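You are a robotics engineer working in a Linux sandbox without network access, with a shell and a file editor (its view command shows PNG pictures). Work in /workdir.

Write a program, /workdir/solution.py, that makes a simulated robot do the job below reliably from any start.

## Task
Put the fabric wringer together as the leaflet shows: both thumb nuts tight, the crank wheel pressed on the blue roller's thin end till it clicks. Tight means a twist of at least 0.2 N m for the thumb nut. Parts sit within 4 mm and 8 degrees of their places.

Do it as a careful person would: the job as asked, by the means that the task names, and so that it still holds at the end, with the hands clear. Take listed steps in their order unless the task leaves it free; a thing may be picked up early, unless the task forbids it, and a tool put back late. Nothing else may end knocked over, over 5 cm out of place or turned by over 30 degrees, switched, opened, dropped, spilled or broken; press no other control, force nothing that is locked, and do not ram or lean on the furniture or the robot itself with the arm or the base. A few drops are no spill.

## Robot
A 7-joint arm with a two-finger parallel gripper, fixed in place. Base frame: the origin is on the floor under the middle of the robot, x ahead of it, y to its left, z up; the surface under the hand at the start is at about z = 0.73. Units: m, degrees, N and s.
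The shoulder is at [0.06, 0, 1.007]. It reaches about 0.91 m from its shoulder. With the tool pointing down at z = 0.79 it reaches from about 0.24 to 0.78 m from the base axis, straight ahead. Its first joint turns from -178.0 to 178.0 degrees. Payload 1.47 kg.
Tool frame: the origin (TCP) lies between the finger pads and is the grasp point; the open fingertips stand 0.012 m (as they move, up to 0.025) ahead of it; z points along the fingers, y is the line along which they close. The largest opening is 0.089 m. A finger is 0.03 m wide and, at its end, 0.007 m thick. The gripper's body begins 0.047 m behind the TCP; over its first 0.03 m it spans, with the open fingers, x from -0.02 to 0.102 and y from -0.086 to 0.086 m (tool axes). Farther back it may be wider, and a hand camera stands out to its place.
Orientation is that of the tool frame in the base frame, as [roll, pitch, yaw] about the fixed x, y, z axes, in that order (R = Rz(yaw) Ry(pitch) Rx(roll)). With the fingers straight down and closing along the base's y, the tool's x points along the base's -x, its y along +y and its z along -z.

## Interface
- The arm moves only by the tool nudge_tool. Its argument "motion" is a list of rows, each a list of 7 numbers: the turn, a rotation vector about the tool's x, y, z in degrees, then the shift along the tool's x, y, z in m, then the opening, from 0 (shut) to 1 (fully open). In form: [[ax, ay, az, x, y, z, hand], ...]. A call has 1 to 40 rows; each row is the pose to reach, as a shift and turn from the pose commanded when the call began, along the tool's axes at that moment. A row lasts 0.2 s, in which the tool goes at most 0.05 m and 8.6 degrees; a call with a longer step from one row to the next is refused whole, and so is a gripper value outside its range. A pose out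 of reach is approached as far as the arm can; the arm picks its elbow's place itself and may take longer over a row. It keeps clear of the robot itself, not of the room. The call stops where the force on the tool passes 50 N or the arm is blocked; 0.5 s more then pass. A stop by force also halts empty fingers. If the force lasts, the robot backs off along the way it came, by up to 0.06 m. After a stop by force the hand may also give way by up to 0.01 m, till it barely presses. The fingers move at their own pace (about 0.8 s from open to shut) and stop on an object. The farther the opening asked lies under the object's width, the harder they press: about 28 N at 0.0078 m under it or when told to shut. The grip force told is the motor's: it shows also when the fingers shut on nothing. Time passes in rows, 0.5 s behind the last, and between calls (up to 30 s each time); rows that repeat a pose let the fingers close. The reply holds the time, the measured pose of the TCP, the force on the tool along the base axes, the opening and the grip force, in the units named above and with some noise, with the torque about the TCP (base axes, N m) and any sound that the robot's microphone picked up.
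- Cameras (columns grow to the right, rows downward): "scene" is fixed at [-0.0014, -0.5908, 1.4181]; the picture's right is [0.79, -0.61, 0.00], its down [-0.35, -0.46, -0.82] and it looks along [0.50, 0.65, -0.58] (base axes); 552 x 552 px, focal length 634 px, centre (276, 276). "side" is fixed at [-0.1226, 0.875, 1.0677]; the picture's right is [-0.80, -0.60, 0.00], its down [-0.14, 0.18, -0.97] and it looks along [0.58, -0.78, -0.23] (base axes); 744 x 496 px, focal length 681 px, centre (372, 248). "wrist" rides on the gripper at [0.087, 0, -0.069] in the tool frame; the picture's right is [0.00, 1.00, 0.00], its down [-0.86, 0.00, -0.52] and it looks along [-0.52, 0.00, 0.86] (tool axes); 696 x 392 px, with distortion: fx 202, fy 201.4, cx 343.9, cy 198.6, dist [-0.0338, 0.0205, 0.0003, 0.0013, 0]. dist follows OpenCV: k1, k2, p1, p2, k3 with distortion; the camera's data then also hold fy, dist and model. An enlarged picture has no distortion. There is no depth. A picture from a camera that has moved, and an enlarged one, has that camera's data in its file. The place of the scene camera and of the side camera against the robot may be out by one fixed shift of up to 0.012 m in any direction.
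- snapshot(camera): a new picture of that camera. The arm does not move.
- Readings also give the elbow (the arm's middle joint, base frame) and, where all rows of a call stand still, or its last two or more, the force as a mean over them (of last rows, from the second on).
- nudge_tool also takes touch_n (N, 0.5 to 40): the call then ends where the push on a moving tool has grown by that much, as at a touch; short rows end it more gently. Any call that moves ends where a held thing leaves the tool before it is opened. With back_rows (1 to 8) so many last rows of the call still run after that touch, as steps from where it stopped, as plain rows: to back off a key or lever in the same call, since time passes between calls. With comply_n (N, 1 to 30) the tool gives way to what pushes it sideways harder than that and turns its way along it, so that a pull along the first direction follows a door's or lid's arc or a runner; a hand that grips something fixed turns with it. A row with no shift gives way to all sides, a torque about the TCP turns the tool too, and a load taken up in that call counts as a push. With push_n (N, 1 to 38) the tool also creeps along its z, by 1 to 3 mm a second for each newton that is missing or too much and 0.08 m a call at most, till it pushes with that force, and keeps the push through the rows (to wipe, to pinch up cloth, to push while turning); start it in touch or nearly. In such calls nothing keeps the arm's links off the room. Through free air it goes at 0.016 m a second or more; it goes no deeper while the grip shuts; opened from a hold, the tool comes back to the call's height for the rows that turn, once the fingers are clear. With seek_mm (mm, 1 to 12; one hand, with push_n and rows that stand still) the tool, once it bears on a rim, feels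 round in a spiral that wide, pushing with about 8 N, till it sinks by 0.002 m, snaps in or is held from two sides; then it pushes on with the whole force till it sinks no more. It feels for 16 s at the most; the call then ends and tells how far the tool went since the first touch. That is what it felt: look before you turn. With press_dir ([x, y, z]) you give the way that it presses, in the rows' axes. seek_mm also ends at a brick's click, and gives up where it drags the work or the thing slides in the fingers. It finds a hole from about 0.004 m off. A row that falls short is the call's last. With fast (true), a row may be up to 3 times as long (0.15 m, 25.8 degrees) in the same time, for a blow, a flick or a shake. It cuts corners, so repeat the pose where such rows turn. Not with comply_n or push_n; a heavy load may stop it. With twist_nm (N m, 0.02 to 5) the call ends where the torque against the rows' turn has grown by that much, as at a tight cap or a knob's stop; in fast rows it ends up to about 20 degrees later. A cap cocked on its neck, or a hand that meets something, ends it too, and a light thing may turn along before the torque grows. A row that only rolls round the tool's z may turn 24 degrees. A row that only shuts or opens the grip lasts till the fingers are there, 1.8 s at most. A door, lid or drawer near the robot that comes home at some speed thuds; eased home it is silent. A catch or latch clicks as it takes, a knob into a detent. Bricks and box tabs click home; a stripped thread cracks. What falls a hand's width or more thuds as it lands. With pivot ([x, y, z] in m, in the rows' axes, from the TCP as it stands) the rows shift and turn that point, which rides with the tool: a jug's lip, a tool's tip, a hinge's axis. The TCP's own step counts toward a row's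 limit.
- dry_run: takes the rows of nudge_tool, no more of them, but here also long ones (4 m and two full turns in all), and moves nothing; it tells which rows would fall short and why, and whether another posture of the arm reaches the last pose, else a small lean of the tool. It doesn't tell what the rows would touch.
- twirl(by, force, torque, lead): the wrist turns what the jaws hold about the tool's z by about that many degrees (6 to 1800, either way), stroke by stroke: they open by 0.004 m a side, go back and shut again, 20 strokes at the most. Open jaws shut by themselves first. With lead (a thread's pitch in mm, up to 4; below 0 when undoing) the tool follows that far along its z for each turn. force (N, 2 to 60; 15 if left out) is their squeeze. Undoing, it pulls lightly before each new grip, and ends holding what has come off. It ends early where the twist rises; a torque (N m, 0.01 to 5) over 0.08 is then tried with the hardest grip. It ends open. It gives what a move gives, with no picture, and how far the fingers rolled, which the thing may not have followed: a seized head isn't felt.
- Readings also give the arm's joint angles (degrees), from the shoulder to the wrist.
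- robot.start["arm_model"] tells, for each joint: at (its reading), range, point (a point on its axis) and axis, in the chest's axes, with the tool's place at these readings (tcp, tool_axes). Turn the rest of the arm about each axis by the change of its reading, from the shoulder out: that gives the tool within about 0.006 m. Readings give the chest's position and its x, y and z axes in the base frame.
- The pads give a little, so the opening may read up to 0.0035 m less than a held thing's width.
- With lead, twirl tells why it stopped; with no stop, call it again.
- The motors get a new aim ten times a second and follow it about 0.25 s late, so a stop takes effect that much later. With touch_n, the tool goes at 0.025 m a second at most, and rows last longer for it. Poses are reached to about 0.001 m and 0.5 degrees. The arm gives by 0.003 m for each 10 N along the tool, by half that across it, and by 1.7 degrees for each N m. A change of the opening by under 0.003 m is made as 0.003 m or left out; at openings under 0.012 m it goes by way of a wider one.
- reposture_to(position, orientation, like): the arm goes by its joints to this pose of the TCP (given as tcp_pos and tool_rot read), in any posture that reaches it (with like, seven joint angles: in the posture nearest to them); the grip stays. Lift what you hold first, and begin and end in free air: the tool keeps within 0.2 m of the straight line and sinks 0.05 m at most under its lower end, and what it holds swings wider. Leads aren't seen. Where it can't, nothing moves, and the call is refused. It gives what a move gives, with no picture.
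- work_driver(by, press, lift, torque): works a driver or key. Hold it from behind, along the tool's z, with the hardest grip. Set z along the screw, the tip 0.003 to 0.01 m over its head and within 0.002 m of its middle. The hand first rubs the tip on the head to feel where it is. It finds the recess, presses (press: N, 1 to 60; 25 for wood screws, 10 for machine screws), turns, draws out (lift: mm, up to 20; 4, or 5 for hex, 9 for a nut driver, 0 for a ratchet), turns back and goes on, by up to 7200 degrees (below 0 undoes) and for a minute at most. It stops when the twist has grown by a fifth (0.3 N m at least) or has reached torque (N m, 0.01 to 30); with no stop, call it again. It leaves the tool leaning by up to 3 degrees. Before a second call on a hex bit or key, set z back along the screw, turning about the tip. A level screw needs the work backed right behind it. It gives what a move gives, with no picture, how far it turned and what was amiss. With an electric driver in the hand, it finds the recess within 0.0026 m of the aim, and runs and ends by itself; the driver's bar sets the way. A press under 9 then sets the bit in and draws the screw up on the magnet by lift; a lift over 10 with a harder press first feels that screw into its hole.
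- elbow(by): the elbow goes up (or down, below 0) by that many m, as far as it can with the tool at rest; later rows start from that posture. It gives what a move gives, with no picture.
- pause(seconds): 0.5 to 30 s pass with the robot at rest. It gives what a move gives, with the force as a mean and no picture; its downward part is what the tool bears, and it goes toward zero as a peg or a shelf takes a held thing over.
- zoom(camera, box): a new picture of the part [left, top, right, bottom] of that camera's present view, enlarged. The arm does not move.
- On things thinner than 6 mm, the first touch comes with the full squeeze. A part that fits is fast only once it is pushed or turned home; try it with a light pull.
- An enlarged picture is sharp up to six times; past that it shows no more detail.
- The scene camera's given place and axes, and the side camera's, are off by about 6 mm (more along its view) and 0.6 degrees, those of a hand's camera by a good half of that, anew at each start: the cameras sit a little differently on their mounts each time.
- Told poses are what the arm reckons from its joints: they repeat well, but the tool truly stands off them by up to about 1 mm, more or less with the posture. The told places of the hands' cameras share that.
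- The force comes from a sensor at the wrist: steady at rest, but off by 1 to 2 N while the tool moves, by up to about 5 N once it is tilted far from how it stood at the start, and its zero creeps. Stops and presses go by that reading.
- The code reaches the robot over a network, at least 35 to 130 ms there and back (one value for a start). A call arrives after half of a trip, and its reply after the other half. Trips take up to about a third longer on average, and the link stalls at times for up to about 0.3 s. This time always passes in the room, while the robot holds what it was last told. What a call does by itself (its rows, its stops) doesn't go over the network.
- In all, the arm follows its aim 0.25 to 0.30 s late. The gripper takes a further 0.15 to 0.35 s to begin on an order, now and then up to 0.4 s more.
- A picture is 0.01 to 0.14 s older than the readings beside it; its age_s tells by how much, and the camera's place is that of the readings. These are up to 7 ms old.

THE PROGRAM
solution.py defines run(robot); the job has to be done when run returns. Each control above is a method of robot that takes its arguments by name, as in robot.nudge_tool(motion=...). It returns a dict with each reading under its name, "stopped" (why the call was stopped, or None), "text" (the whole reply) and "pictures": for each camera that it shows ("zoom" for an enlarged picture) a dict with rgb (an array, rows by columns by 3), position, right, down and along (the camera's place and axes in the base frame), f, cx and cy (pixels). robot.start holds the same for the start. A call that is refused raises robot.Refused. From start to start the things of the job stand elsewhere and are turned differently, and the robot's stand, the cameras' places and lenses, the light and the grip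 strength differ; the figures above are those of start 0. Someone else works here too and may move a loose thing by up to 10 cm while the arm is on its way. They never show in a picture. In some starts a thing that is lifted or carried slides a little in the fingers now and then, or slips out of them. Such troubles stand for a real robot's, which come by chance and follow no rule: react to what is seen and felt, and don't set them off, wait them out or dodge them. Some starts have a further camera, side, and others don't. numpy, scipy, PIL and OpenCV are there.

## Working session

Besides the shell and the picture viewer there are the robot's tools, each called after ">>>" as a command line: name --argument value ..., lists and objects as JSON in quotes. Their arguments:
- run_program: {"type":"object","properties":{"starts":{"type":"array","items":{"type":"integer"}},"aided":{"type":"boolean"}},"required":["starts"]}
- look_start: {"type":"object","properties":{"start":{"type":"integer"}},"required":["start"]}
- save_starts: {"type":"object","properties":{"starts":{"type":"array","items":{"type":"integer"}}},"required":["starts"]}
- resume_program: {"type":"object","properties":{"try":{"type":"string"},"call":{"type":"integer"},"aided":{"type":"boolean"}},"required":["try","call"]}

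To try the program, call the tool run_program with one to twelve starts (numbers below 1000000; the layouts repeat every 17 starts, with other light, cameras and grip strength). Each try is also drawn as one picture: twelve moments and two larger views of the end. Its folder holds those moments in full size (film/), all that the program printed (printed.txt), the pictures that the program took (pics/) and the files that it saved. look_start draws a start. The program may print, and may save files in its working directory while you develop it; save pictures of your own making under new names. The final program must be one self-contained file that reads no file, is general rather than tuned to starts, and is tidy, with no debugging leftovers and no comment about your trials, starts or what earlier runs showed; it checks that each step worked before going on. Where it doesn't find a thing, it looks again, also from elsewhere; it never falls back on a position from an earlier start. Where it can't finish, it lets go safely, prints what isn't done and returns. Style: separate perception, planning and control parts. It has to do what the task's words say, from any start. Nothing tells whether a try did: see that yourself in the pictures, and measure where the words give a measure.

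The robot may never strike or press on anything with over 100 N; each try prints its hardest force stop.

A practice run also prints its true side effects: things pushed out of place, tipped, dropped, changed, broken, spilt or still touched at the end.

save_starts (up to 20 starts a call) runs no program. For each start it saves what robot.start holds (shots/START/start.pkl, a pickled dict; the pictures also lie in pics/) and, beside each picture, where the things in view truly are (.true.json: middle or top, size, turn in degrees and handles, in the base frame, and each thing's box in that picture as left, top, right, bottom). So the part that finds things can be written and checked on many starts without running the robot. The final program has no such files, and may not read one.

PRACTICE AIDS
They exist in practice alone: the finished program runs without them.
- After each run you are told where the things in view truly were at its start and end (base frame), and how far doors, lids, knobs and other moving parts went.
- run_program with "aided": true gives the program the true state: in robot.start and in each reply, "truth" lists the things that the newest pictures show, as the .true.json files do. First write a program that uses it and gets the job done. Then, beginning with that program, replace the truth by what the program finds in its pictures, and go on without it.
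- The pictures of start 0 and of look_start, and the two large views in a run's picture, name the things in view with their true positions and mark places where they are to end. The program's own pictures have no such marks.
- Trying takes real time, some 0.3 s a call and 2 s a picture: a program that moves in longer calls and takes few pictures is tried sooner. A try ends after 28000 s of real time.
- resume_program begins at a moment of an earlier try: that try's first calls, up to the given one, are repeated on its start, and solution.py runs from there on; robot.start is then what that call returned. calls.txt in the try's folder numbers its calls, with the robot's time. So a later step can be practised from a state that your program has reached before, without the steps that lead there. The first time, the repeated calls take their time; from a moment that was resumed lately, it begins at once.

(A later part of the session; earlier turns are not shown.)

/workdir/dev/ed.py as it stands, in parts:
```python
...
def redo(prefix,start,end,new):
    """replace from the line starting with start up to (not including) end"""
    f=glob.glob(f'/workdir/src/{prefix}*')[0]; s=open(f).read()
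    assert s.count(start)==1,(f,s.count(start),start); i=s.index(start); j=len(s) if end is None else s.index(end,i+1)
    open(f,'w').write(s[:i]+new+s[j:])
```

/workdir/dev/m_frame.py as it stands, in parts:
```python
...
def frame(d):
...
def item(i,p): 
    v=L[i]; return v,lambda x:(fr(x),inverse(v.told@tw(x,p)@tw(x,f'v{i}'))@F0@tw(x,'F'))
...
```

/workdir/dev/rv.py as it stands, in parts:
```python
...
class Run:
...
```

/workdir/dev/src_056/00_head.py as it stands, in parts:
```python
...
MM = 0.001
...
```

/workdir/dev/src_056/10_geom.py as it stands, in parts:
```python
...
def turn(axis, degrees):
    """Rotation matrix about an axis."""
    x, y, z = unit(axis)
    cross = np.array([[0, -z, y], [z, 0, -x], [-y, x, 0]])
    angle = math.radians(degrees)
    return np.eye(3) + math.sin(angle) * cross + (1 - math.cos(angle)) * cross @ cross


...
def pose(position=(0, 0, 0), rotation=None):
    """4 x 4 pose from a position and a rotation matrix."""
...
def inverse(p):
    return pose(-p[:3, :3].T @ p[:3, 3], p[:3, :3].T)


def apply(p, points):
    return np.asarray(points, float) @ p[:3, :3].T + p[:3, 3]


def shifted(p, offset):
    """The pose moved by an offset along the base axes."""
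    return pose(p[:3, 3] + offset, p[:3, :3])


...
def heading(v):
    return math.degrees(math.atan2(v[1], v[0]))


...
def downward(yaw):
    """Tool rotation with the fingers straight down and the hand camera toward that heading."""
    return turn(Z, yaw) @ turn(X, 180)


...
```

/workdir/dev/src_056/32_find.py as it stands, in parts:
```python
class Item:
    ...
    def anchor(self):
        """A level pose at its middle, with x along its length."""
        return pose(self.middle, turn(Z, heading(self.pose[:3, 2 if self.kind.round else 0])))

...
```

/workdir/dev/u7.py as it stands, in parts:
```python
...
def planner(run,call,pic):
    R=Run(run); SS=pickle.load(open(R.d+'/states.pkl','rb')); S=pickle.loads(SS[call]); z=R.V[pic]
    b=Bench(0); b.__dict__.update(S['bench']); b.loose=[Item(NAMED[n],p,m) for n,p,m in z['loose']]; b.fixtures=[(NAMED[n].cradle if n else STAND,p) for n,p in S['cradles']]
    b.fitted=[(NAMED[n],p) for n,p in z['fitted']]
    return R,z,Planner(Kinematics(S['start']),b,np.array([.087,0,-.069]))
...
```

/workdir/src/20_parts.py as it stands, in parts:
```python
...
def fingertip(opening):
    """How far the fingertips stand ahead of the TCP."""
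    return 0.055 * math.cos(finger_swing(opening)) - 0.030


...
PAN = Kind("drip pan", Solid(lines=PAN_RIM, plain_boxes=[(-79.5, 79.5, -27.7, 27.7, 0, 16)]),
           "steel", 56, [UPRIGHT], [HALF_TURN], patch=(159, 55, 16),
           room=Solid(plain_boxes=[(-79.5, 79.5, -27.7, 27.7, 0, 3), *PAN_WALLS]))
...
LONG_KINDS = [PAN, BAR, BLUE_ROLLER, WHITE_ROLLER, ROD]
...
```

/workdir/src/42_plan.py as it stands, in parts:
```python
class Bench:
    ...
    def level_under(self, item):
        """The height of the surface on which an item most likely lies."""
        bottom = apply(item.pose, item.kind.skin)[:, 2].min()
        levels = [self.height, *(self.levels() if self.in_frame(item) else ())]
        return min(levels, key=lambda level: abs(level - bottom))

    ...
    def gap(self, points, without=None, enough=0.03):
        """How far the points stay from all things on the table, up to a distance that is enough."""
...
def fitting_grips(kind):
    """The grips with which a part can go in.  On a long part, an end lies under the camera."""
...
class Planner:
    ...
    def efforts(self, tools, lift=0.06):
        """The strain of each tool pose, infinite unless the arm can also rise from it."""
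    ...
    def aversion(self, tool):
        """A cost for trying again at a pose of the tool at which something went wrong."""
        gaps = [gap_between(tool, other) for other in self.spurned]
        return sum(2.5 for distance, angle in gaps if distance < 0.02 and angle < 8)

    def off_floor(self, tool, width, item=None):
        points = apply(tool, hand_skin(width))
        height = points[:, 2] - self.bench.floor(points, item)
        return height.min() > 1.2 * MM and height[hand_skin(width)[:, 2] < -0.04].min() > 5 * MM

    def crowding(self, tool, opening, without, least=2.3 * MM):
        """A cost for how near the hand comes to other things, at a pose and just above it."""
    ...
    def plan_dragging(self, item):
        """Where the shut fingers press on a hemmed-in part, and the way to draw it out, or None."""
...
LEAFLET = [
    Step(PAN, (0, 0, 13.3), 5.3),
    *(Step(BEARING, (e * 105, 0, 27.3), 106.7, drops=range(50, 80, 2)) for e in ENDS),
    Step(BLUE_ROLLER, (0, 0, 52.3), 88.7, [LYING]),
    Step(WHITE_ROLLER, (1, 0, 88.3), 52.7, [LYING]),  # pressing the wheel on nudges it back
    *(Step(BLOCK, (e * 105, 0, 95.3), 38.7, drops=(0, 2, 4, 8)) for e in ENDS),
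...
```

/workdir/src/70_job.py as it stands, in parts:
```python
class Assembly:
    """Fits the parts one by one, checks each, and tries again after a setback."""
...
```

```bash
cd /workdir && cat dev/u7.py; cat src/20_parts.py
```

```text
exec(open('/workdir/dev/rv.py').read())
def planner(run,call,pic):
    R=Run(run); SS=pickle.load(open(R.d+'/states.pkl','rb')); S=pickle.loads(SS[call]); z=R.V[pic]
    b=Bench(0); b.__dict__.update(S['bench']); b.loose=[Item(NAMED[n],p,m) for n,p,m in z['loose']]; b.fixtures=[(NAMED[n].cradle if n else STAND,p) for n,p in S['cradles']]
    b.fitted=[(NAMED[n],p) for n,p in z['fitted']]
    return R,z,Planner(Kinematics(S['start']),b,np.array([.087,0,-.069]))
if __name__=='__main__':
    R,z,P=planner('060_start142',104,31); K=P.kinematics
    start=shifted(z['tool'],.02*Z); j,ok=K.solve(start[None],[[22,-48,-95,156,-143,26,94]]); j=j[0]; print(j,ok)
    goal=pose((.4521,-.3853,.7393),turn(Z,180)); load=R.load(31)
    cloud=np.vstack([hand_skin(.056),apply(load.pose,PAN.skin)]); W=[i for i in P.bench.loose if i.kind is WHEEL][0]
    for yaw in (0,180):
        end=somersault(PAN,pose(goal[:3,3],turn(Z,yaw)))[0]; je,s=K.postures([end]); print(yaw,je,s)
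        path=P.path(start,j,end,je[0],cloud); jj=j; out=[]
        for p in between(path,.03,8):
            jj=K.solve(p[None],[jj])[0][0]; pts=K.forward(jj)[1][0]
            out.append((round(WHEEL.room.distance(apply(inverse(W.pose)@p,cloud)).min()*1e3),round(p[2,3]*1e3),round(pts[3][2]*1e3),round(pts[5][2]*1e3)))
        print(out)
    R,z,P=planner('060_start145',107,20); b=P.bench; it=[i for i in b.loose if i.kind is PAN][0]
    st=b.free_strips(it); print(len(st),[(s[:2,3].round(2).tolist(),round(heading(s[:3,0])),round(P.best_pick(Item(PAN,s),[end_grip(PAN)],PAN.likenesses,it)[0],1)) for s in st])
    print(P.best_pick(it,fitting_grips(PAN),PAN.likenesses,it)[0],P.plan_bringing_out(it))


# ======================================================================================
# The parts and the hand, drawn in millimetres
# ======================================================================================

ENDS = (1, -1)
UPRIGHT, LYING, HALF_TURN, END_FOR_END = np.eye(4), spin(Y, 90), spin(Z, 180), spin(X, 180)
FULL_OPENING = 0.0888
MAT = 9 * MM  # how thick the mat is on which the parts are laid out
BASE_PLATE = (-121, 121, -58, 58, 0, 13)
ARROWS = [pair for e in ENDS for pair in itertools.combinations(
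    [(39.7, e * 36.5, 14.3), (39.7, e * 55.4, 14.3), (90, e * 46, 14.3)], 2)]
ARROW_PATCHES = Solid(plain_boxes=[(x, x + 17, e * 46 - half, e * 46 + half, 13, 14.3)
                                   for e in ENDS for x, half in ((39, 10), (56, 7), (73, 4))])
LEDGES = np.array([13.3, 17.3, 64.5, 134]) * MM  # the base, the pan's floor, the cheeks' steps
THIN_END = (0, 0, 5, 118.5, 137.5)
KNUCKLE = np.array([(14.5, 20), (20, 34), (25.5, 49.5), (16.5, 55), (8.5, 58.5)])  # from its pivot


def frame_solid(*boxes):
    """Origin under the base's middle, x along the rollers toward the red arrows."""
    boxes = list(boxes)
    for e, s in itertools.product(ENDS, ENDS):
        cheek = (e * 98.2, e * 111.5)
        boxes += [(*cheek, s * 8.3, s * 26.6, 14, 134), (*cheek, s * 26.6, s * 56.8, 14, 64.5),
                  (*cheek, s * 26.6, s * 38.4, 64.5, 75.6),
                  (*cheek, s * 52.4, s * 56.8, 64.5, 75.5),
                  (e * 30.3, e * 81.2, s * 29.3, s * 32.1, 14, 18.6)]
    for e in ENDS:
        boxes += [(e * 94.1, e * 115.6, -15.8, 15.8, 14, 27.3),
                  (e * 81.2, e * 84, -32.1, 32.1, 14, 18.6)]
    studs = [(e * 105, e * 17.5, 3, 134, 158.8) for e in ENDS]
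    return Solid(boxes, studs, ARROWS, plain_boxes=[BASE_PLATE])


def slider_solid(*peg):
    """A bearing or a pressure block: a core that runs in a cheek's slot, between two flanges."""
    flanges = [(e * 7.85, e * 10.35, -14.8, 14.8, 0, 18) for e in ENDS]
    return Solid([*flanges, (-7.85, 7.85, -7.1, 7.1, 0, 18)], peg)


def roller_solid(*thin_end):
    collars = [(0, 0, 11, e * 86.1, e * 90.6) for e in ENDS]
    return Solid(cylinders=[(0, 0, 18, -74.7, 74.7), (0, 0, 7, -118.5, 118.5), *collars, *thin_end])


def finger_swing(opening):
    """The angle (radians) at which the links stand out that carry the fingers."""
    return math.asin((0.035465 - (FULL_OPENING - opening) / 2) / 0.055)


def fingertip(opening):
    """How far the fingertips stand ahead of the TCP."""
    return 0.055 * math.cos(finger_swing(opening)) - 0.030


def skew(width, opening):
    """By how many degrees a bar of some width is askew when it holds the fingers that far open."""
    angles = np.radians(np.arange(25))
    return np.interp(opening, width / np.cos(angles) + 30 * MM * np.tan(angles), np.degrees(angles))


@functools.lru_cache
def hand_solid(opening):
    """The room that the gripper and its camera take up, in the tool frame."""
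    half, tip = opening / 2 / MM, fingertip(opening) / MM
    knuckle = KNUCKLE @ turn(Z, math.degrees(finger_swing(opening)))[:2, :2] + (35, -89.5)
    boxes = [(-25, 25, -51, 51, -70, -47), (-37.5, 37.5, -52, 52, -154, -70),
             (-55, -31, -17, 17, -121, -84), (72, 98, -22, 22, -103, -69),
             (98, 107, -22, 22, -97, -80), (35, 84, -22, 22, -128, -98)]
    for e in ENDS:
        boxes += [(-15, 15, e * half, e * (half + 7), tip - 39, tip),
                  (-11, 11, e * (half + 7), e * (half + 12), tip - 39, tip - 8),
                  (-18, 18, e * (half + 5), e * (half + 18), tip - 54, tip - 39),
                  (-18, 18, e * 30, e * (half + 33), -99, tip - 54)]
        boxes += [(-6, 6, e * 30, e * max(a[0], b[0]), a[1], b[1])
                  for a, b in zip(knuckle, knuckle[1:])]
    return Solid(plain_boxes=boxes)


@functools.lru_cache
def hand_skin(opening):
    """Points on the hand, and round the room that the wrist may take up behind it."""
    fine, coarse = (hand_solid(opening).skin(step * MM) for step in (2.5, 6))
    wrist = Solid(plain_cylinders=[(0, 0, 55, -150, -205), (0, 0, 100, -205, -295)]).skin(14 * MM)
    return np.vstack([fine[fine[:, 2] > fingertip(opening) - 0.02], coarse, wrist])


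class Kind:
    """A sort of part.

    across: its width between the fingers.  rests: the ways in which it may lie on a table, the
    usual one first.  likenesses: the turns after which it is as good as before.  patch: for a
    long part, the length, width and height of its coloured top.  mark: what tells its ends apart.
    cradle: what it is laid out on.  room: the space to keep clear of, if more than the solid.
    """

    def __init__(self, name, solid, colour, across, rests, likenesses=(), patch=None, mark=None,
                 cradle=None, room=None):
        self.name, self.solid, self.colour, self.across = name, solid, colour, across * MM
        self.mark, self.cradle, self.room = mark, cradle, room or solid
        hull = np.vstack(self.room.hulls)
        self.rests = [shifted(rest, -Z * apply(rest, hull)[:, 2].min()) for rest in rests]
        self.round = not len(solid.low)
        self.reversible = bool(likenesses)
        self.likenesses = [like @ spin(Z, roll) for like in (UPRIGHT, *likenesses)
                           for roll in range(0, 360, 10 if self.round else 360)]
        self.patch = None if patch is None else np.array(patch) * MM
        self.skin = self.room.skin(6 * MM)


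def cradle_solid(half_length, height):
    chocks = [(e * (half_length - 18), e * half_length, -22, 22, 0, height) for e in ENDS]
    return Solid(plain_boxes=[(-half_length, half_length, -26, 26, 0, 6), *chocks])


STAND = Solid(plain_boxes=[(0, 10, -380, 380, 40, 320)])  # the leaflet, before it is leant back
BEHIND = 115 * MM  # how far behind the last of the long parts the leaflet stands
FRAME = Kind("frame", frame_solid(), "green", 14, [UPRIGHT], patch=(242, 116, 14),
             mark=Solid(lines=ARROWS, plain_boxes=[BASE_PLATE]))
BAR_SEAT = pose(134 * MM * Z)
CAPPED_FRAME = Kind("frame", frame_solid((-121, 121, -28, 28, 134, 146)), "green", 14, [UPRIGHT])
PAN_RIM = [pair for e in ENDS for pair in (((-75, e * 27.5, 16), (75, e * 27.5, 16)),
                                           ((e * 79, -23, 16), (e * 79, 23, 16)))]
PAN_WALLS = [box for e in ENDS for box in ((-79.5, 79.5, e * 25.7, e * 27.7, 0, 16),
                                           (e * 77.5, e * 79.5, -27.7, 27.7, 0, 16))]
PAN = Kind("drip pan", Solid(lines=PAN_RIM, plain_boxes=[(-79.5, 79.5, -27.7, 27.7, 0, 16)]),
           "steel", 56, [UPRIGHT], [HALF_TURN], patch=(159, 55, 16),
           room=Solid(plain_boxes=[(-79.5, 79.5, -27.7, 27.7, 0, 3), *PAN_WALLS]))
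BAR = Kind("top bar", Solid([(-121, 121, -28, 28, 0, 12)],
                            rings=[(e * 105, e * 17.5, 3.8, 12) for e in ENDS]),
           "wood", 56, [UPRIGHT], [HALF_TURN], patch=(242, 56, 12))
BAR_DIAGONALS = [Solid(plain_cylinders=[(e * 105, e * y, 3.3, 11.9, 12) for e in ENDS])
                 for y in (17.5, -17.5)]  # where its holes show: right side up, and overturned
BLUE_ROLLER = Kind("blue roller", roller_solid(THIN_END), "blue", 35.6, [LYING],
                   patch=(150, 36, 25), mark=Solid(cylinders=[THIN_END]),
                   cradle=cradle_solid(112, 34))
WHITE_ROLLER = Kind("white roller", roller_solid(), "white", 35.6, [LYING], [END_FOR_END],
                    patch=(150, 36, 25), cradle=cradle_solid(112, 34))
ROD_ENDS = [(0, 0, r, e * a, e * b) for e in ENDS
            for r, a, b in ((6, 95, 115.5), (8.7, 115.5, 121))]
ROD = Kind("guide rod", Solid(cylinders=ROD_ENDS, plain_cylinders=[(0, 0, 6, -115.5, 115.5)]),
           "steel", 11.6, [LYING], [END_FOR_END], patch=(242, 12, 18), cradle=cradle_solid(86, 26))
BEARING = Kind("bearing", slider_solid(), "brass", 21, [UPRIGHT, LYING, spin(X, 90)], [HALF_TURN])
BLOCK = Kind("pressure block", slider_solid((0, 0, 3.85, 18, 26)), "black", 21,
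             [UPRIGHT, LYING, spin(X, 90), spin(X, 145), spin(Y, 130)], [HALF_TURN])
PEG_OVER = shifted(END_FOR_END, 18 * MM * Z)  # a block in the same place, its peg the other way
SPRING = Kind("spring", Solid(cylinders=[(0, 0, 6.65, 1.2, 18.8)],
                              rings=[(0, 0, 4.6, z) for z in (1.2, 18.8)], ribbed=True),
              "red", 13.6, [UPRIGHT, LYING], [shifted(END_FOR_END, 20 * MM * Z)],
              room=Solid(plain_cylinders=[(0, 0, 6.8, 0, 20)]))
NUT = Kind("thumb nut", Solid(cylinders=[(0, 0, 13.7, 4.8, 14.9), (0, 0, 7, 0, 4.8)],
                              rings=[(0, 0, 3.2, z) for z in (0, 14.9)]), "brass", 28,
           [spin(Y, tilt) for tilt in (0, 35, 60, 90, 180)])
WHEEL = Kind("crank wheel", Solid(cylinders=[(0, 0, 27.3, 19.2, 30.8), (0, 0, 13.75, 0, 19.2)]),
             "red", 55.6, [spin(Y, tilt) for tilt in (0, 55)],
             room=Solid(plain_cylinders=[(0, 0, 27.8, 19.2, 56), (0, 0, 13.75, 0, 19.2)]))
LONG_KINDS = [PAN, BAR, BLUE_ROLLER, WHITE_ROLLER, ROD]
SMALL_KINDS = [WHEEL, BEARING, NUT, BLOCK, SPRING]
PROPS = [kind.room for kind in (FRAME, *LONG_KINDS)]  # what a fallen part may come to lie on
```

```bash
cd /workdir && sed -n 1,200p runs/061_start149/log.txt | cut -c1-200 | sed -n 20,75p; cat dev/debug.py | head -120
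```

```text
60 121s  inspect drip pan
66 126s   locate None
66 126s SETBACK it isn't where it was seen ['_f', '_skip', 'fit', 'bed_pan', 'inspect', 'confirm']
66 126s STEP drip pan 3
97 185s survey wheel91 nut90 bar89 block85 roller85 block82 bearing77 roller76 bearing75 rod75 spring74 rod71 spring70 nut59
103 195s in wringer pan76[ 50.6 -11.1  23.7]true[-1.9  1.7  2.1] tilt0
103 195s  inspect drip pan
109 202s   locate ('drip pan', 0.89)
109 202s  confirm drip pan pic29 [-2.9 -1.4 -6.2][ 0.   0.  -0.4] up 1.0 z 9.4 true[-0.8  4.8  8.3] tilt0
109 202s SETBACK the hand can't get at it ['_f', '_skip', 'fit', 'put_in', 'fetch']
109 202s STEP drip pan 4
140 271s survey wheel92 bar89 roller85 block83 block83 nut79 bearing78 roller76 bearing76 rod75 spring74 spring72 rod71 nut64
146 281s in wringer pan48[50.3 -8.8 25.1]true[-3.4 -0.1  0.6] tilt0
146 281s  inspect drip pan
152 288s   locate ('drip pan', 0.91)
152 288s  confirm drip pan pic43 [-1.   0.7  0.2][ 0.   0.  -0.4] up 1.0 z 17.3 true[-2.1  0.1  0.5] tilt0
152 288s SETBACK the hand can't get at it ['_f', '_skip', 'fit', 'put_in', 'fetch']
152 288s STEP drip pan 5
183 352s survey bar89 wheel89 nut87 block85 roller85 block80 bearing79 roller76 bearing75 rod75 spring74 spring72 rod71 nut63
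189 362s in wringer
189 362s SETBACK it is nowhere to be seen ['_f', '_skip', 'fit', 'put_in', 'fetch']
189 362s STEP drip pan 6
220 421s survey bar89 wheel88 block86 roller85 nut82 spring82 block77 roller76 bearing76 rod75 bearing73 rod71 spring71 nut58
226 432s in wringer pan44[50.3 -8.7 24.4]true[-3.4 -0.2  1.4] tilt0
226 432s  inspect drip pan
232 438s   locate ('drip pan', 0.83)
232 438s  confirm drip pan pic69 [-1.1  0.7  0.9][ 0.   0.  -0.3] up 1.0 z 17.3 true[-2.1  0.1  0.5] tilt0
232 438s SETBACK the hand can't get at it ['_f', '_skip', 'fit', 'put_in', 'fetch']
232 438s STEP drip pan 7
263 505s survey wheel90 bar89 roller85 block83 nut79 block79 bearing79 roller76 rod75 spring74 bearing71 rod71 spring70 nut61 pan41
269 516s in wringer pan41[  60.  -276.5    8.2]true[180.6 194.6  17.6] tilt0
275 524s   locate None
275 524s SETBACK it isn't where it was seen ['_f', '_skip', 'fit', 'put_in', 'fetch', 'take', 'approach', 'confirm']
275 524s STEP drip pan 8
306 586s survey wheel91 bar89 spring86 roller85 block84 block81 nut78 bearing78 bearing76 roller76 rod75 spring73 rod71 nut59
312 597s in wringer
312 597s SETBACK it is nowhere to be seen ['_f', '_skip', 'fit', 'put_in', 'fetch']


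# ---------------- development logging ----------------
import time as _time, pickle as _pickle, traceback as _tb, sys as _sys, os as _os
np.set_printoptions(precision=1,suppress=True,linewidth=200)
class _D: log=None; n=0; A=None; truth=None; views=[]; t=0; robot=None
def L(*a): print(f'{_D.n} {_D.t:.0f}s',*a,file=_D.log,flush=True)
_KIND={'wringer frame':FRAME,'drip pan':PAN,'blue drive roller':BLUE_ROLLER,'white roller':WHITE_ROLLER,'top bar':BAR,'brass bearing':BEARING,'pressure block':BLOCK,'red spring':SPRING,'guide rod':ROD,'thumb nut':NUT,'crank wheel':WHEEL}
class _Robot:
    def __init__(s,r): s.r=r; s.start=r.start; s.Refused=r.Refused
    def __getattr__(s,name):
        def call(**k):
            r=getattr(s.r,name)(**k); _D.n+=1; _D.t=r.get('time_s',_D.t)
            if name=='zoom':
                if 'truth' in r: _D.truth=r['truth'] if isinstance(r['truth'],list) else r['truth']['things']
                z=r['pictures']['zoom']; A=_D.A
                _D.views.append(dict(n=_D.n,pic={q:z[q] for q in z if q!='rgb'},tool=A.arm.tool,width=A.arm.width,mount=A.scout.camera.mount,balance=A.scout.camera.balance,frame=A.bench.frame,height=A.bench.height,
                  fitted=[(q.name,p) for q,p in A.bench.fitted],loose=[(i.kind.name,i.pose,i.merit) for i in A.bench.loose],load=A.hand.load and (A.hand.load.kind.name,A.hand.load.pose),truth=_D.truth,by=_sys._getframe(3).f_code.co_name))
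            odd=[l for l in r.get('text','').split('\n') if l.startswith('heard') or 'out of reach' in l or 'leant' in l or (l.startswith('hardest') and l!=getattr(_D,'hard',''))]
            for l in odd:
                if l.startswith('hardest'): _D.hard=l
            if (r.get('stopped') and 'as much as was asked' not in r['stopped']) or (odd and name!='dry_run'): L('  !',name,r.get('stopped'),*odd)
            if name=='dry_run' and 'every row is in reach' not in r['text']: L('  dry',r['text'][:160])
            return r
        return call
def _true(kind,near):
    c=[t for t in _D.truth or [] if _KIND.get(t['name']) is kind]
    if not c: return ''
    t=min(c,key=lambda t:np.linalg.norm(t['centre']-near)); return f"true{(t['centre']-near)*1e3} tilt{t['tilt']}"
def _wrap(cls,name,after=None,before=None):
    f=getattr(cls,name) if cls else globals()[name]
    def g(*a,**k):
        b=before(*a,**k) if before else None
        r=f(*a,**k)
        if after: after(r,b,*a,**k)
        return r
    setattr(cls,name,g) if cls else globals().__setitem__(name,g)
def _d(a,b): m=inverse(a)@b; return f'{m[:3,3]*1e3}{rotation_vector(m[:3,:3])}'
def _tilt(T): return round(angle_between(T[:3,2],-Z))
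def _fr(s):
    p=inverse(_D.A.bench.frame)@s.tool if _D.A.bench.frame is not None else s.tool
    return p[:3,3]*1e3
_wrap(Scout,'calibrate',lambda r,b,s,f:L('calib',_d(np.eye(4),s.camera.mount),s.bench.frame[:3,3]*1e3))
_wrap(Scout,'touch_base',lambda r,b,s:L('touch',_d(np.eye(4),s.camera.mount),s.bench.frame[:3,3]*1e3))
_wrap(Scout,'survey',lambda r,b,s,*a,**k:L('survey',*[f'{i.kind.name.split()[-1]}{i.merit*100:.0f}' for i in s.bench.loose]))
_wrap(Scout,'confirm',lambda r,b,s,i,o:L(' confirm',i.kind.name,f'pic{len(_D.views)-1}',_d(b,i.pose),'up',round(i.pose[2,2],2),'z',round((i.pose[2,3]-s.bench.height)*1e3,1),_true(i.kind,i.middle)),lambda s,i,o:i.pose)

def _ml(r,l,T,tag):
    mid=np.vstack(l.kind.room.hulls); mid=(mid.min(0)+mid.max(0))/2; c=[t for t in _D.truth or [] if _KIND.get(t['name']) is l.kind]; e=''
    if c: t=min(c,key=lambda t:np.linalg.norm(t['centre']-T[:3,3])); e=f"true{(apply(inverse(T),t['centre'])-apply(r.pose,mid))*1e3} tilt{t['tilt']}"
    L('  load',f'pic{len(_D.views)-1}',round(r.merit,2),_d(pose(.015*Z),r.pose@inverse(l.pose)@pose(.015*Z)),e,tag)
_wrap(Hold,'__init__',lambda r,b,s,l,v,T,*a:_ml(s.load,l,T,f'hold {s.looks[1].merit:.2f}'))
_wrap(Hold,'review',lambda r,b,s,v,T,*a:_ml(r[0],s.load,T,'SLID' if r[1] else ''))
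_wrap(None,'locate',lambda r,b,*a:L('  locate',r and (r.kind.name,round(float(r.merit),2))))
_refine=refine
def refine(item,*a,**k):
    r=_refine(item,*a,**k); _D.last=r; return r
_wrap(Scout,'track_frame',lambda r,b,s,v,*a:L('  frame',f'pic{len(_D.views)-1}',round(_D.last.merit,2),round(_D.last.share,2),_d(b,_D.last.pose)),lambda s,v,*a:s.bench.frame)
_D.rec=[]
_wrap(None,'recognise',lambda r,b,*a:_D.rec.append((len(_D.views)-1,r.merit)))
def _sf(r,b,s,st):
    per={}
    for p,m in _D.rec: per.setdefault(p,[]).append(m)
    _D.rec=[]
    L(' fitted',st.kind.name,round(r[0],2),r[1] and _d(s.bench.frame@st.seats[0],r[1].pose),*[f'pic{p}:{m[0]:.2f}/{max(m[1:]):.2f}' for p,m in per.items()],_true(st.kind,apply(s.bench.frame@st.seats[0],st.kind.solid.middle)))
_wrap(Scout,'sight_fitted',_sf)
_wrap(Arm,'feel',lambda r,b,s,t,*a:L('  feel',r,'from',b[0],'at',_fr(s),'off',_D.A.bench.frame[:3,:3].T@(s.tool[:3,3]-t[:3,3])*1e3,'F',s.force-b[1],'T',np.round((s.torque-b[2])*100),'w',s.width),lambda s,t,*a:(_D.A.bench.frame[:3,:3].T@(s.tool[:3,3]-s.aim[:3,3])*1e3,s.force,s.torque))
_wrap(Arm,'push',lambda r,b,s,d,n,k=0:L('  push',n,k,s.text.split('stopped')[-1][:150].replace('\n',' ') if k else '','at',_fr(s),'F',s.force-b[0],'T',np.round((s.torque-b[1])*100),'turn',rotation_vector(s.tool[:3,:3]@b[2][:3,:3].T),'w',s.width),lambda s,*a:(s.force,s.torque,s.tool))
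_wrap(Assembly,'ease_in',lambda r,b,s,st,seat,rise:L('  ease',r,round(rise*1e3,1),(apply(inverse(s.bench.frame)@s.arm.tool,s.hand.load.pose[:3,3])-seat[:3,3])*1e3))
_wrap(Arm,'twirl',lambda r,b,s,*a:L('  twirl',r,_fr(s),))
_wrap(Arm,'reposture',lambda r,b,s,*a:L('  reposture',r,s.joints))
_wrap(Hand,'grip',None,lambda s,i,p:L(' pick',i.kind.name,'cost',round(p.cost,1),'tilt',_tilt(p.pick),_tilt(p.goal@p.grip.pose),'drop',round(p.drop*1e3),'open',round(p.opening*1e3),s.arm.joints.round()))
_NAMED={k.name:k for k in [FRAME]+LONG_KINDS+SMALL_KINDS}
_D.states={}; _D.resume=None
def _items(l): return [(i.kind.name,i.pose,i.merit) for i in l]
def _state(A):
    b=A.bench; c=A.scout.camera
    return dict(start=_D.start,tool0=_D.tool0,mount=c.mount,balance=c.balance,bench={k:v for k,v in b.__dict__.items() if k not in('fitted','loose','fixtures','overturned')},
      fitted=[(k.name,p) for k,p in b.fitted],loose=_items(b.loose),doubted=_items(A.scout.doubted),
      cradles=[(next((k.name for k in LONG_KINDS if k.cradle is s),None),p) for s,p in b.fixtures],aim=A.arm.aim,opening=A.arm.opening)
def _step(s,st):
    L('STEP',st.kind.name,s.attempt)
    if not s.hand.load: _D.states[_D.n]=_pickle.dumps(_state(s))
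_wrap(Assembly,'fit',None,_step)
_wrap(Assembly,'take_note',None,lambda s,e:L('SETBACK',_sys.exc_info()[1],[f.name for f in _tb.extract_tb(_sys.exc_info()[2]) if f.name!='g'][1:]))
_init=Assembly.__init__
def _i(s,r):
    S=_D.resume; _D.A=s
    if S is None:
        w=r.start['pictures']['wrist']
        _D.start={k:r.start[k] for k in('arm_model','chest position','chest axes')}; _D.start['pictures']={'wrist':{k:w[k] for k in w if k!='rgb'}}
        _init(s,r); _D.tool0=s.arm.tool; return
    _D.start=S['start']; _D.tool0=S['tool0']
    r.start={**r.r.pause(seconds=0.5),**S['start']}; _D.n+=1; r.start['pictures']={'wrist':{**S['start']['pictures']['wrist'],'rgb':np.full((392,696,3),128,np.uint8)}}
    _init(s,r); c=s.scout.camera; c.told=inverse(S['tool0'])@c.lens.told; s.planner.eye=c.told[:3,3]; c.mount=S['mount']; c.balance=S['balance']
    b=s.bench; b.__dict__.update(S['bench']); b.fitted=[(_NAMED[n],p) for n,p in S['fitted']]
    b.loose,s.scout.doubted=([Item(_NAMED[n],p,m) for n,p,m in S[k]] for k in('loose','doubted'))
    b.fixtures=[(_NAMED[n].cradle if n else STAND,p) for n,p in S['cradles']]; s.arm.aim=S['aim']; s.arm.opening=S['opening']
    s.get_ready=lambda:None
Assembly.__init__=_i
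_run=run
def run(robot):
    _D.log=open('log.txt','w'); t0=_time.time()
    try: _run(_Robot(robot))
    finally:
        _pickle.dump(_D.views,open('views.pkl','wb')); _pickle.dump(_D.states,open('states.pkl','wb')); print('real',round(_time.time()-t0),'cpu',round(_time.process_time()))
_wrap(Hand,'drag',lambda r,b,s,i,t,w:L(' drag',i.kind.name,w*1e3))
_wrap(Scout,'inspect',None,lambda s,i:L(' inspect',i.kind.name))
_wrap(Assembly,'set_down',None,lambda s,g:L(' set_down',g[:3,3]*1e3))
_wrap(Scout,'refind_frame',lambda r,b,s:L(' refind',_d(b,s.bench.frame)),lambda s:s.bench.frame)
_wrap(Scout,'feel_floor',lambda r,b,s:L('  floor',round(r*1e3,1)))
_wrap(Arm,'rub',lambda r,b,s,*a:L('  rub',_fr(s),s.force-b),lambda s,*a:s.force)
_wrap(Assembly,'turn_wringer',lambda r,b,s,g:L(' turned',_d(g,s.bench.frame),_true(FRAME,s.bench.frame[:3,3]+.08*Z)))
_wrap(None,'skew',lambda r,b,*a:L('  skew',round(r,1),a,_D.A.arm.force,_D.A.arm.torque))
_wrap(Scout,'search_wringer',lambda r,b,s,k:L('in wringer',*[f'{i.kind.name.split()[-1]}{i.merit*100:.0f}{apply(inverse(s.bench.frame),i.middle)*1e3}{_true(k,i.middle)}' for i in s.bench.loose if i.kind is k]))
_fit=Assembly.fit
def _skip(s,st):
    if _D.resume is not None and LEAFLET.index(st)<len(s.bench.fitted): return
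    _fit(s,st)
Assembly.fit=_skip
```

```bash
cd /workdir && cat dev/rv.py; cat > dev/v1.py <<'EOF'
exec(open('/workdir/dev/u7.py').read().split("if __name__")[0])
for run,call,pic in (('061_start149',109,44),('061_start146',109,44)):
    R,z,P=planner(run,call,pic); b=P.bench
    its=[i for i in b.loose if i.kind is PAN]
    print(run,len(its),z['by'])
    for it in its:
        loc=inverse(b.frame)@it.pose; print(loc[:3,3]*1e3,heading(loc[:3,0]))
        outline=apply(it.pose,PAN.skin); print('level',(b.level_under(it)-b.height)*1e3,(outline[:,2].min()-b.height)*1e3,'here',b.gap(outline,it)*1e3)
        for yaw in range(0,360,45):
            way=0.04*turn(Z,yaw)@b.frame[:3,0]
            print(yaw,[round(b.gap(outline+s*way,it)*1e3,1) for s in (.2,.4,.7,1)])
        print(P.plan_dragging(it))
        for g in fitting_grips(PAN):
            for like in PAN.likenesses:
                t=it.pose@like@g.pose; print(P.efforts([t]),P.off_floor(t,.056,it),P.crowding(t,.063,it,-1))
EOF
OMP_NUM_THREADS=1 python3 dev/v1.py
```

```text
exec(open('/workdir/dev/lib.py').read())
NAMED={k.name:k for k in [FRAME]+LONG_KINDS+SMALL_KINDS}
class Run:
    def __init__(s,name):
        s.d=glob.glob(f'/workdir/runs/{name}')[0]; s.V=pickle.load(open(s.d+'/views.pkl','rb')); s.files=sorted(glob.glob(s.d+'/pics/*_zoom.png'),key=lambda f:int(f.split('/')[-1].split("_")[0]))[-len(s.V):]
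    def view(s,i):
        z=s.V[i]; return View({**z['pic'],'rgb':cv2.imread(s.files[i])[:,:,::-1].copy()},z['mount'],z['balance'])
    def hand(s,i): return hand_solid(round(s.V[i]['width'],4)),s.V[i]['tool']
    def fitted(s,i): return [(NAMED[n].room,s.V[i]['frame']@p) for n,p in s.V[i]['fitted']]
    def load(s,i): z=s.V[i]['load']; return z and Item(NAMED[z[0]],z[1])
def crop(im,v,P,half,size=348):
    c=v.project(P); h=half*v.scale(P); k=size/(2*h)
    return cv2.warpAffine(im,np.array([[k,0,size/2-k*(c[0]-.5)],[0,k,size/2-k*(c[1]-.5)]]),(size,size),flags=cv2.INTER_CUBIC),lambda p:(p-c)*k+size/2
def closeup(v,P,half,sightings,size=348,gain=1.6):
    im,f=crop(np.clip(v.rgb[:,:,::-1]*float(gain),0,255).astype(np.uint8),v,P,half,size)
    for s,col in zip(sightings,[(255,0,255),(0,255,255),(255,255,0)]):
        for p in f(s.trace()[1]): cv2.circle(im,(int(p[0]),int(p[1])),1,col,-1)
    return im
061_start149 0 look_around
061_start146 0 look_around
```

```bash
cd /workdir && cat > dev/v1.py <<'EOF'
exec(open('/workdir/dev/u7.py').read().split("if __name__")[0])
for run,call in (('061_start149',109),('061_start146',109)):
  R=Run(run)
  for pic in [i for i,z in enumerate(R.V) if z['by'] in('g','inspect','confirm') and any(n=='drip pan' for n,_,_ in z['loose'])][3:9:2]:
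    R,z,P=planner(run,call,pic); b=P.bench
    its=[i for i in b.loose if i.kind is PAN]
    print(run,pic,len(its),z['by'])
    for it in its:
        loc=inverse(b.frame)@it.pose; print(loc[:3,3]*1e3,heading(loc[:3,0]))
        outline=apply(it.pose,PAN.skin); print('level',(b.level_under(it)-b.height)*1e3,(outline[:,2].min()-b.height)*1e3,'here',b.gap(outline,it)*1e3)
        for yaw in range(0,360,90):
            way=0.04*turn(Z,yaw)@b.frame[:3,0]
            print(yaw,[round(b.gap(outline+s*way,it)*1e3,1) for s in (.2,.4,.7,1)])
        print(P.plan_dragging(it))
        for g in fitting_grips(PAN):
            for like in PAN.likenesses:
                t=it.pose@like@g.pose; print(P.efforts([t]),P.off_floor(t,.056,it),P.crowding(t,.063,it,-1))
EOF
OMP_NUM_THREADS=1 python3 dev/v1.py
```

```text
061_start149 15 1 confirm
[ 0.   0.  13.3] -8.215125871072329e-15
level 13.29999999999998 13.29999999999998 here 0.2999999999999774
0 [np.float64(-0.4), np.float64(-1.4), np.float64(-6.0), np.float64(-2.3)]
90 [np.float64(-0.9), np.float64(0.3), np.float64(0.3), np.float64(0.3)]
180 [np.float64(-0.4), np.float64(-1.4), np.float64(-6.0), np.float64(-2.3)]
270 [np.float64(-0.9), np.float64(0.3), np.float64(0.3), np.float64(0.3)]
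(array([[ 0.5 ,  0.87,  0.  ,  0.44],
       [ 0.87, -0.5 , -0.  ,  0.41],
       [ 0.  ,  0.  , -1.  ,  0.78],
       [ 0.  ,  0.  ,  0.  ,  1.  ]]), array([-0.02, -0.03,  0.  ]))
[0.32] True 0.6094379431102944
[0.35] True 0.6094379431102944
[0.35] True 0.6094379431102944
[0.32] True 0.6094379431102944
061_start149 29 1 confirm
[ 50.61 -11.14  15.68] 91.1109477328881
level 17.299999999999983 15.680975745294369 here -0.8907150902760369
0 [np.float64(-0.7), np.float64(-1.4), np.float64(-6.6), np.float64(-4.7)]
90 [np.float64(-0.7), np.float64(-1.1), np.float64(-0.8), np.float64(-0.6)]
180 [np.float64(-0.9), np.float64(-0.9), np.float64(-0.9), np.float64(-0.9)]
270 [np.float64(-1.4), np.float64(-1.1), np.float64(-1.3), np.float64(-1.4)]
None
[inf] True 2.6545349673879093
[0.06] True 2.150174180458137
[0.06] True 2.150174180458137
[inf] True 2.6545349673879093
061_start149 43 1 confirm
[50.3  -8.77 17.14] 91.088053640579
level 17.299999999999983 17.14488926938007 here -0.7294469175265148
0 [np.float64(-0.7), np.float64(-1.4), np.float64(-6.6), np.float64(-6.1)]
90 [np.float64(-0.8), np.float64(-1.4), np.float64(-1.4), np.float64(-1.4)]
180 [np.float64(-0.7), np.float64(-0.7), np.float64(-0.7), np.float64(-0.7)]
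270 [np.float64(-1.1), np.float64(-1.2), np.float64(-1.4), np.float64(-1.4)]
None
[inf] True 2.59925235091898
[0.06] True 2.355326354941853
[0.06] True 2.355326354941853
[inf] True 2.59925235091898
061_start146 29 1 confirm
[-271.94  173.61    0.2 ] -177.1509330479551
level 0.0 0.23258303592177398 here 17.313236143927845
0 [np.float64(17.3), np.float64(17.3), np.float64(17.3), np.float64(17.3)]
90 [np.float64(13.8), np.float64(13.4), np.float64(13.4), np.float64(13.4)]
180 [np.float64(17.3), np.float64(17.3), np.float64(17.3), np.float64(17.3)]
270 [np.float64(21.3), np.float64(26.3), np.float64(25.8), np.float64(13.8)]
None
[inf] True 2.7696665926701622
[inf] True 2.773618825352871
[inf] True 2.773618825352871
[inf] True 2.7696665926701316
061_start146 43 1 confirm
[57.05 -1.57 14.12] 76.79598245900345
level 13.29999999999998 14.152326291555939 here -1.2698510854022225
0 [np.float64(-6.6), np.float64(-5.9), np.float64(-6.4), np.float64(-3.1)]
90 [np.float64(-1.3), np.float64(-1.4), np.float64(-1.3), np.float64(-1.2)]
180 [np.float64(-1.3), np.float64(-1.3), np.float64(-1.3), np.float64(-1.3)]
270 [np.float64(-1.3), np.float64(-3.5), np.float64(-4.0), np.float64(-3.5)]
None
[inf] True 3.180768767157818
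[0.11] True 2.523046083118356
[0.11] True 2.523046083118356
[inf] True 3.180768767157818
061_start146 57 1 confirm
[56.43  0.7  18.31] 76.94541722967308
level 17.299999999999983 18.346036443333325 here -0.2875975745011937
0 [np.float64(-5.9), np.float64(-6.2), np.float64(-6.3), np.float64(-6.4)]
90 [np.float64(-0.3), np.float64(-0.3), np.float64(-0.3), np.float64(-0.3)]
180 [np.float64(-0.3), np.float64(-0.3), np.float64(-0.3), np.float64(-0.3)]
270 [np.float64(-0.5), np.float64(-2.7), np.float64(-3.2), np.float64(-3.2)]
None
[inf] True 3.1600809298741668
[0.11] True 2.2433711909356635
[0.11] True 2.2433711909356635
[inf] True 3.1600809298741668
```

```bash
cd /workdir && cat src/34_measure.py | sed -n 1,140p; cat dev/resume.sh dev/ed.py dev/build.sh
```

```text
def depths(item, view):
    """The poses, higher and lower, at which an item would look about the same in a view."""
    ray = view.eye[:3, 3] - item.middle
    return [shifted(item.pose, ray / ray[2] * rise * MM) for rise in (0, -9, -4, 6, 14)]


def variations(item):
    """Poses around an item's: gloss and shadows mislead, and a long part may be propped up."""
    if item.kind in SMALL_KINDS:
        flipped = item.anchor() @ HALF_TURN @ inverse(item.anchor()) @ item.pose
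        return [shifted(start, distance * MM * turn(Z, yaw) @ X) for distance in (3.5, 7)
                for start in (item.pose, flipped) for yaw in range(0, 360, 60)]
    anchor, rolls = item.anchor(), (0,) if item.kind.round else (0, -18, 18)
    return [anchor @ spin(Y, pitch) @ spin(X, roll) @ inverse(anchor) @ item.pose
            for roll in rolls for pitch in (-6, 6, -13, 13, 0)]


def locate(item, views, screens, height, props=()):
    """What truly lies about where an item was seen, from close views of it; or None."""
    small, best = item.kind in SMALL_KINDS, None
    kinds = [k for k in SMALL_KINDS if k.colour == item.kind.colour] if small else [item.kind]
    centre, span = item.middle * (1, 1, 0) + height * Z, 2 * item.kind.solid.radius + 0.06
    guesses = [(guess, view) for view, hiding in zip(views, screens)
               for guess in find(view, kinds, centre, span, hiding, [item], props)
               if guess.merit > 0.4 and np.linalg.norm(guess.middle - item.middle) < 0.03]
    guesses.sort(key=lambda pair: -pair[0].merit)

    def improve(kind, starts, spread, enough=0.82):
        nonlocal best
        for start in starts:
            if best is None or best.merit < enough:
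                seen = refine(Item(kind, start), views, spread, (3 if small else 6) * MM, screens)
                shares = [coloured_share(view, kind.colour, seen.body, hiding)
                          for view, hiding in zip(views, screens)]
                seen.merit *= np.minimum(1, 0.3 + np.array(shares)).mean()
                if best is None or seen.merit > best.merit + 0.03:
                    best = seen

    if not guesses:
        return None
    usual = (3, 3, 3, 4, 4, 8) if small else (5, 5, 4, 0, 0, 3)
    for guess, view in guesses[:6]:
        improve(guess.kind, depths(guess, view), usual)
    improve(best.kind, variations(best), (3, 3, 3, 8, 8, 8) if small else (6, 6, 8, 4, 4, 3))
    if best.kind is BLOCK:
        improve(BLOCK, [best.pose @ PEG_OVER], usual, enough=1)
        if best.pose[2, 2] < -0.95:  # it wouldn't balance on its peg
            best.pose = best.pose @ PEG_OVER
    return settled(best, views, screens, height) if best.merit > 0.35 else None


def settled(item, views, screens, height):
    """A part fitted again as lying flat on the mat or the table, if that is about how it lies."""
    down, small = item.pose[:3, :3].T @ -Z, item.kind in SMALL_KINDS
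    flat = down * (1, 1, 0) if item.kind.round and abs(down[2]) < 0.7 else np.round(down)
    if angle_between(down, flat) > (9 if small else 2) or np.abs(flat).sum() > 1.5:
        return item
    rotation = item.pose[:3, :3] @ aligning(flat, down)
    level = pose(item.middle - rotation @ item.kind.solid.middle, rotation)
    sunk = height - apply(level, item.kind.skin)[:, 2].min()
    if small and sunk > MAT / 2:
        sunk -= MAT
    resting = abs(sunk) < (3.5 if small else 5) * MM
    ray = views[-1].eye[:3, 3] - item.middle
    guess = Item(item.kind, shifted(level, sunk * resting * ray / ray[2]))
    found = refine(guess, views, (2, 2, 0 if resting else 2, 0, 0, 5), 2 * MM, screens)
    return Item(item.kind, found.pose, item.merit)


def coloured_share(view, colour, body, screens):
    """How much of what ought to show of a body has a colour."""
    inner = cv2.erode(view.silhouette(body), np.ones((3, 3)))
    pixels = np.argwhere(inner)
    pixels = pixels[::1 + len(pixels) // 3000]
    rays = np.c_[(pixels[:, ::-1] + 0.5 - view.centre) / view.focal, np.ones(len(pixels))]
    depths = []
    for solid, where in [body, *screens]:
        local = inverse(where) @ view.eye
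        depths.append(solid.cast(local[:3, 3], rays @ local[:3, :3].T)[0])
    shown = pixels[np.isfinite(depths[0]) & (np.argmin(depths, axis=0) == 0)]
    return float(view.colours[colour][tuple(shown.T)].sum() / max(len(shown), 1))


def shows_underside(bar, views, screens):
    """Whether there is wood where the top bar's holes ought to be, and none across from there."""
    right, wrong = (np.mean([coloured_share(view, BAR.colour, (spots, bar.pose), hiding)
                             for view, hiding in zip(views, screens)]) for spots in BAR_DIAGONALS)
    return right > wrong + 0.2


def recognise(item, view, screens, spread):
    """An item that may be partly hidden, fitted to a view and judged by edges and colour."""
    seen = refine(item, [view], spread, 3 * MM, [screens])
    seen.merit = math.sqrt(seen.merit * coloured_share(view, seen.kind.colour, seen.body, screens))
    return seen


def in_fingers(view, load, tool, screens, spread, start=(0, 0, 0)):
    """A held part fitted to a view, in the tool frame, from a start shifted in x, z and tilt."""
    pads = pose((fingertip(load.kind.across) - 5 * MM) * Z)
    x, z, tilt = start
    unknown = Unknown(pads @ pose((x * MM, 0, z * MM), turn(Y, tilt)), spread)
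    sighting = Sighting.of(view, load.kind.solid, tool, unknown, inverse(pads) @ load.pose,
                           screens=screens)
    fit([sighting], 3 * MM)
    return Item(load.kind, unknown.pose @ inverse(pads) @ load.pose, sighting.support())


class Hold:
    """How a part lay in the fingers when they had just closed, for telling later if it has slid.

    At that moment its height is known.  Later, one picture shows well that it has slid, but
    hardly whether along the fingers or across them.
    """

    RESTING, STEADY = (2.5, 0.6, 0.2, 0.3, 0.3, 1), (0.15, 0.3, 0.1, 0, 0, 0.2)
    FREE = (3, 0.3, 3, 0.3, 4, 0.3)

    def __init__(self, load, view, tool, screens):
        self.load = in_fingers(view, load, tool, screens, self.RESTING)
        self.looks = [self.load, in_fingers(view, self.load, tool, screens, self.FREE)]

    def review(self, view, tool, screens):
        """The part as it lies in the fingers now, and whether it had better be gripped anew.

        Of a long part only the slide along its length counts: its end lies under the camera, and
        the rest is felt.  The pan mirrors too much for a picture to tell even that.  The wheel
        finds its way by feel.
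        """
        steady = [in_fingers(view, look, tool, screens, self.STEADY) for look in self.looks]
        merit = max(seen.merit for seen in steady)
        if merit < 0.8 and self.load.kind is not PAN:
            starts = itertools.product((0, 4, -4), (0, 4, -4), (0, -6, 6))
            free = max((in_fingers(view, self.load, tool, screens, self.FREE, s) for s in starts),
                       key=lambda seen: round(seen.merit, 1))
            if free.merit > merit + 0.15:
                if free.kind in LONG_KINDS:
                    slide = (free.middle - self.load.middle) * X
cd /workdir; python - "$@" <<'X'
import sys,pickle,glob,base64
d=glob.glob(f'/workdir/runs/{sys.argv[1]}')[0]; S=pickle.load(open(d+'/states.pkl','rb')); n=int(sys.argv[2])
open('dev/_resume.py','w').write(f"\nimport base64\n_D.resume=_pickle.loads(base64.b64decode({base64.b64encode(S[n])!r})); _D.n={n}\n"+(open(sys.argv[3]).read() if len(sys.argv)>3 else ''))
X
bash dev/build.sh dev/_resume.py
import glob
def sub(prefix,old,new,count=1):
    f=glob.glob(f'/workdir/src/{prefix}*')[0]; s=open(f).read()
    assert s.count(old)>=1,(f,old[:70]); assert count==0 or s.count(old)==count,(f,'count',s.count(old),old[:70])
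    open(f,'w').write(s.replace(old,new))
def redo(prefix,start,end,new):
    """replace from the line starting with start up to (not including) end"""
    f=glob.glob(f'/workdir/src/{prefix}*')[0]; s=open(f).read()
    assert s.count(start)==1,(f,s.count(start),start); i=s.index(start); j=len(s) if end is None else s.index(end,i+1)
    open(f,'w').write(s[:i]+new+s[j:])
cd /workdir; if [ "$1" = clean ]; then cat src/*.py > solution.py; else cat src/*.py dev/debug.py $1 > solution.py; fi; python -m py_compile solution.py && rm -rf __pycache__
```

```bash
cd /workdir && cat > dev/e1.py <<'EOF'
from ed import *
redo('42','    def plan_dragging','    def can_put','''    def plan_dragging(self, item):
        """Where the shut fingers press on a hemmed-in part, and the way to draw it out, or None."""
        outline = apply(item.pose, item.kind.skin)
        if abs(outline[:, 2].min() - self.bench.level_under(item)) > 4 * MM:
            return None
        tops = []
        for along in (0, 0.05, -0.05) if item.kind in LONG_KINDS else (0,):
            place = item.middle + along * item.anchor()[:3, 0]
            around = outline[np.hypot(*(outline - place)[:, :2].T) < 0.016]
            tops.append(place * (1, 1, 0) + (around[:, 2].max() + fingertip(0)) * Z)
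        here, options = self.bench.gap(outline, item), []
        spots = np.array(self.bench.spots)[:, :3, 3]
        for yaw in range(0, 360, 15):
            way = 0.04 * turn(Z, yaw) @ X
            gaps = [self.bench.gap(outline + share * way, item) for share in (0.2, 0.4, 0.7, 1)]
            if min(gaps) > min(here, 4 * MM) - MM:
                astray = np.hypot(*(item.middle + way - spots)[:, :2].T).min()
                options.append((astray / 3 - gaps[-1] - min(gaps), way))
        for top, (_, way) in itertools.product(tops, sorted(options, key=lambda option: option[0])):
            tools = [pose(top, downward(heading(way) + yaw)) for yaw in (0, 180, 90, -90)]
            costs = self.efforts(tools) + (0, 0, 1, 1) + [
                self.aversion(t) + sum(self.crowding(shifted(t, share * way), 0, item)
                                       for share in (0, 0.5, 1)) for t in tools]
            if np.isfinite(costs.min()):
                return tools[costs.argmin()], way
        return None

''')
EOF
cd dev && python3 e1.py && cd .. && grep -n "def anchor" -A10 src/3*.py; sed -i 's/print(P.plan_dragging(it))/d=P.plan_dragging(it); print(d and (apply(inverse(b.frame),d[0][:3,3])*1e3, heading(b.frame[:3,:3].T@d[0][:3,0]), b.frame[:3,:3].T@d[1]*1e3))/' dev/v1.py; OMP_NUM_THREADS=1 python3 dev/v1.py | grep -vE "^(\[|[0-9]+ \[)"
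```

```text
src/32_find.py:18:    def anchor(self):
src/32_find.py-19-        """A level pose at its middle, with x along its length."""
src/32_find.py-20-        return pose(self.middle, turn(Z, heading(self.pose[:3, 2 if self.kind.round else 0])))
src/32_find.py-21-
src/32_find.py-22-    def surroundings(self, margin):
src/32_find.py-23-        """The corners of a box around it."""
src/32_find.py-24-        solid = self.kind.solid
src/32_find.py-25-        return apply(self.pose, solid.corners + margin * np.sign(solid.corners - solid.middle))
src/32_find.py-26-
src/32_find.py-27-    def nearest_likeness(self, other):
src/32_find.py-28-        """Of the poses that look just like its own, the one turned least from another pose."""
061_start149 15 1 confirm
level 13.29999999999998 13.29999999999998 here 0.2999999999999774
(array([-0.  ,  0.  , 40.57]), 105.4423450312853, array([ 10.65, -38.56,   0.  ]))
061_start149 29 1 confirm
level 17.299999999999983 15.680975745294369 here -0.8907150902760369
(array([ 51.58, -61.13,  42.95]), 0.44234503128531655, array([-40.  ,  -0.31,   0.  ]))
061_start149 43 1 confirm
level 17.299999999999983 17.14488926938007 here -0.7294469175265148
(array([ 51.24, -58.76,  44.41]), -179.55765496871467, array([-40.  ,  -0.31,   0.  ]))
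061_start146 29 1 confirm
level 0.0 0.23258303592177398 here 17.313236143927845
None
061_start146 43 1 confirm
level 13.29999999999998 14.152326291555939 here -1.2698510854022225
None
061_start146 57 1 confirm
level 17.299999999999983 18.346036443333325 here -0.2875975745011937
(array([ 45.14, -48.01,  45.58]), -119.62821810497562, array([-34.77,  19.77,   0.  ]))
```

```bash
cd /workdir && cat > dev/x_7.py <<'EOF'
_fit2=Assembly.fit
def _f(s,st):
    if LEAFLET.index(st)<1: _fit2(s,st)
Assembly.fit=_f
EOF
bash dev/resume.sh 061_start146 109 dev/x_7.py
```

```text
(no output)
```

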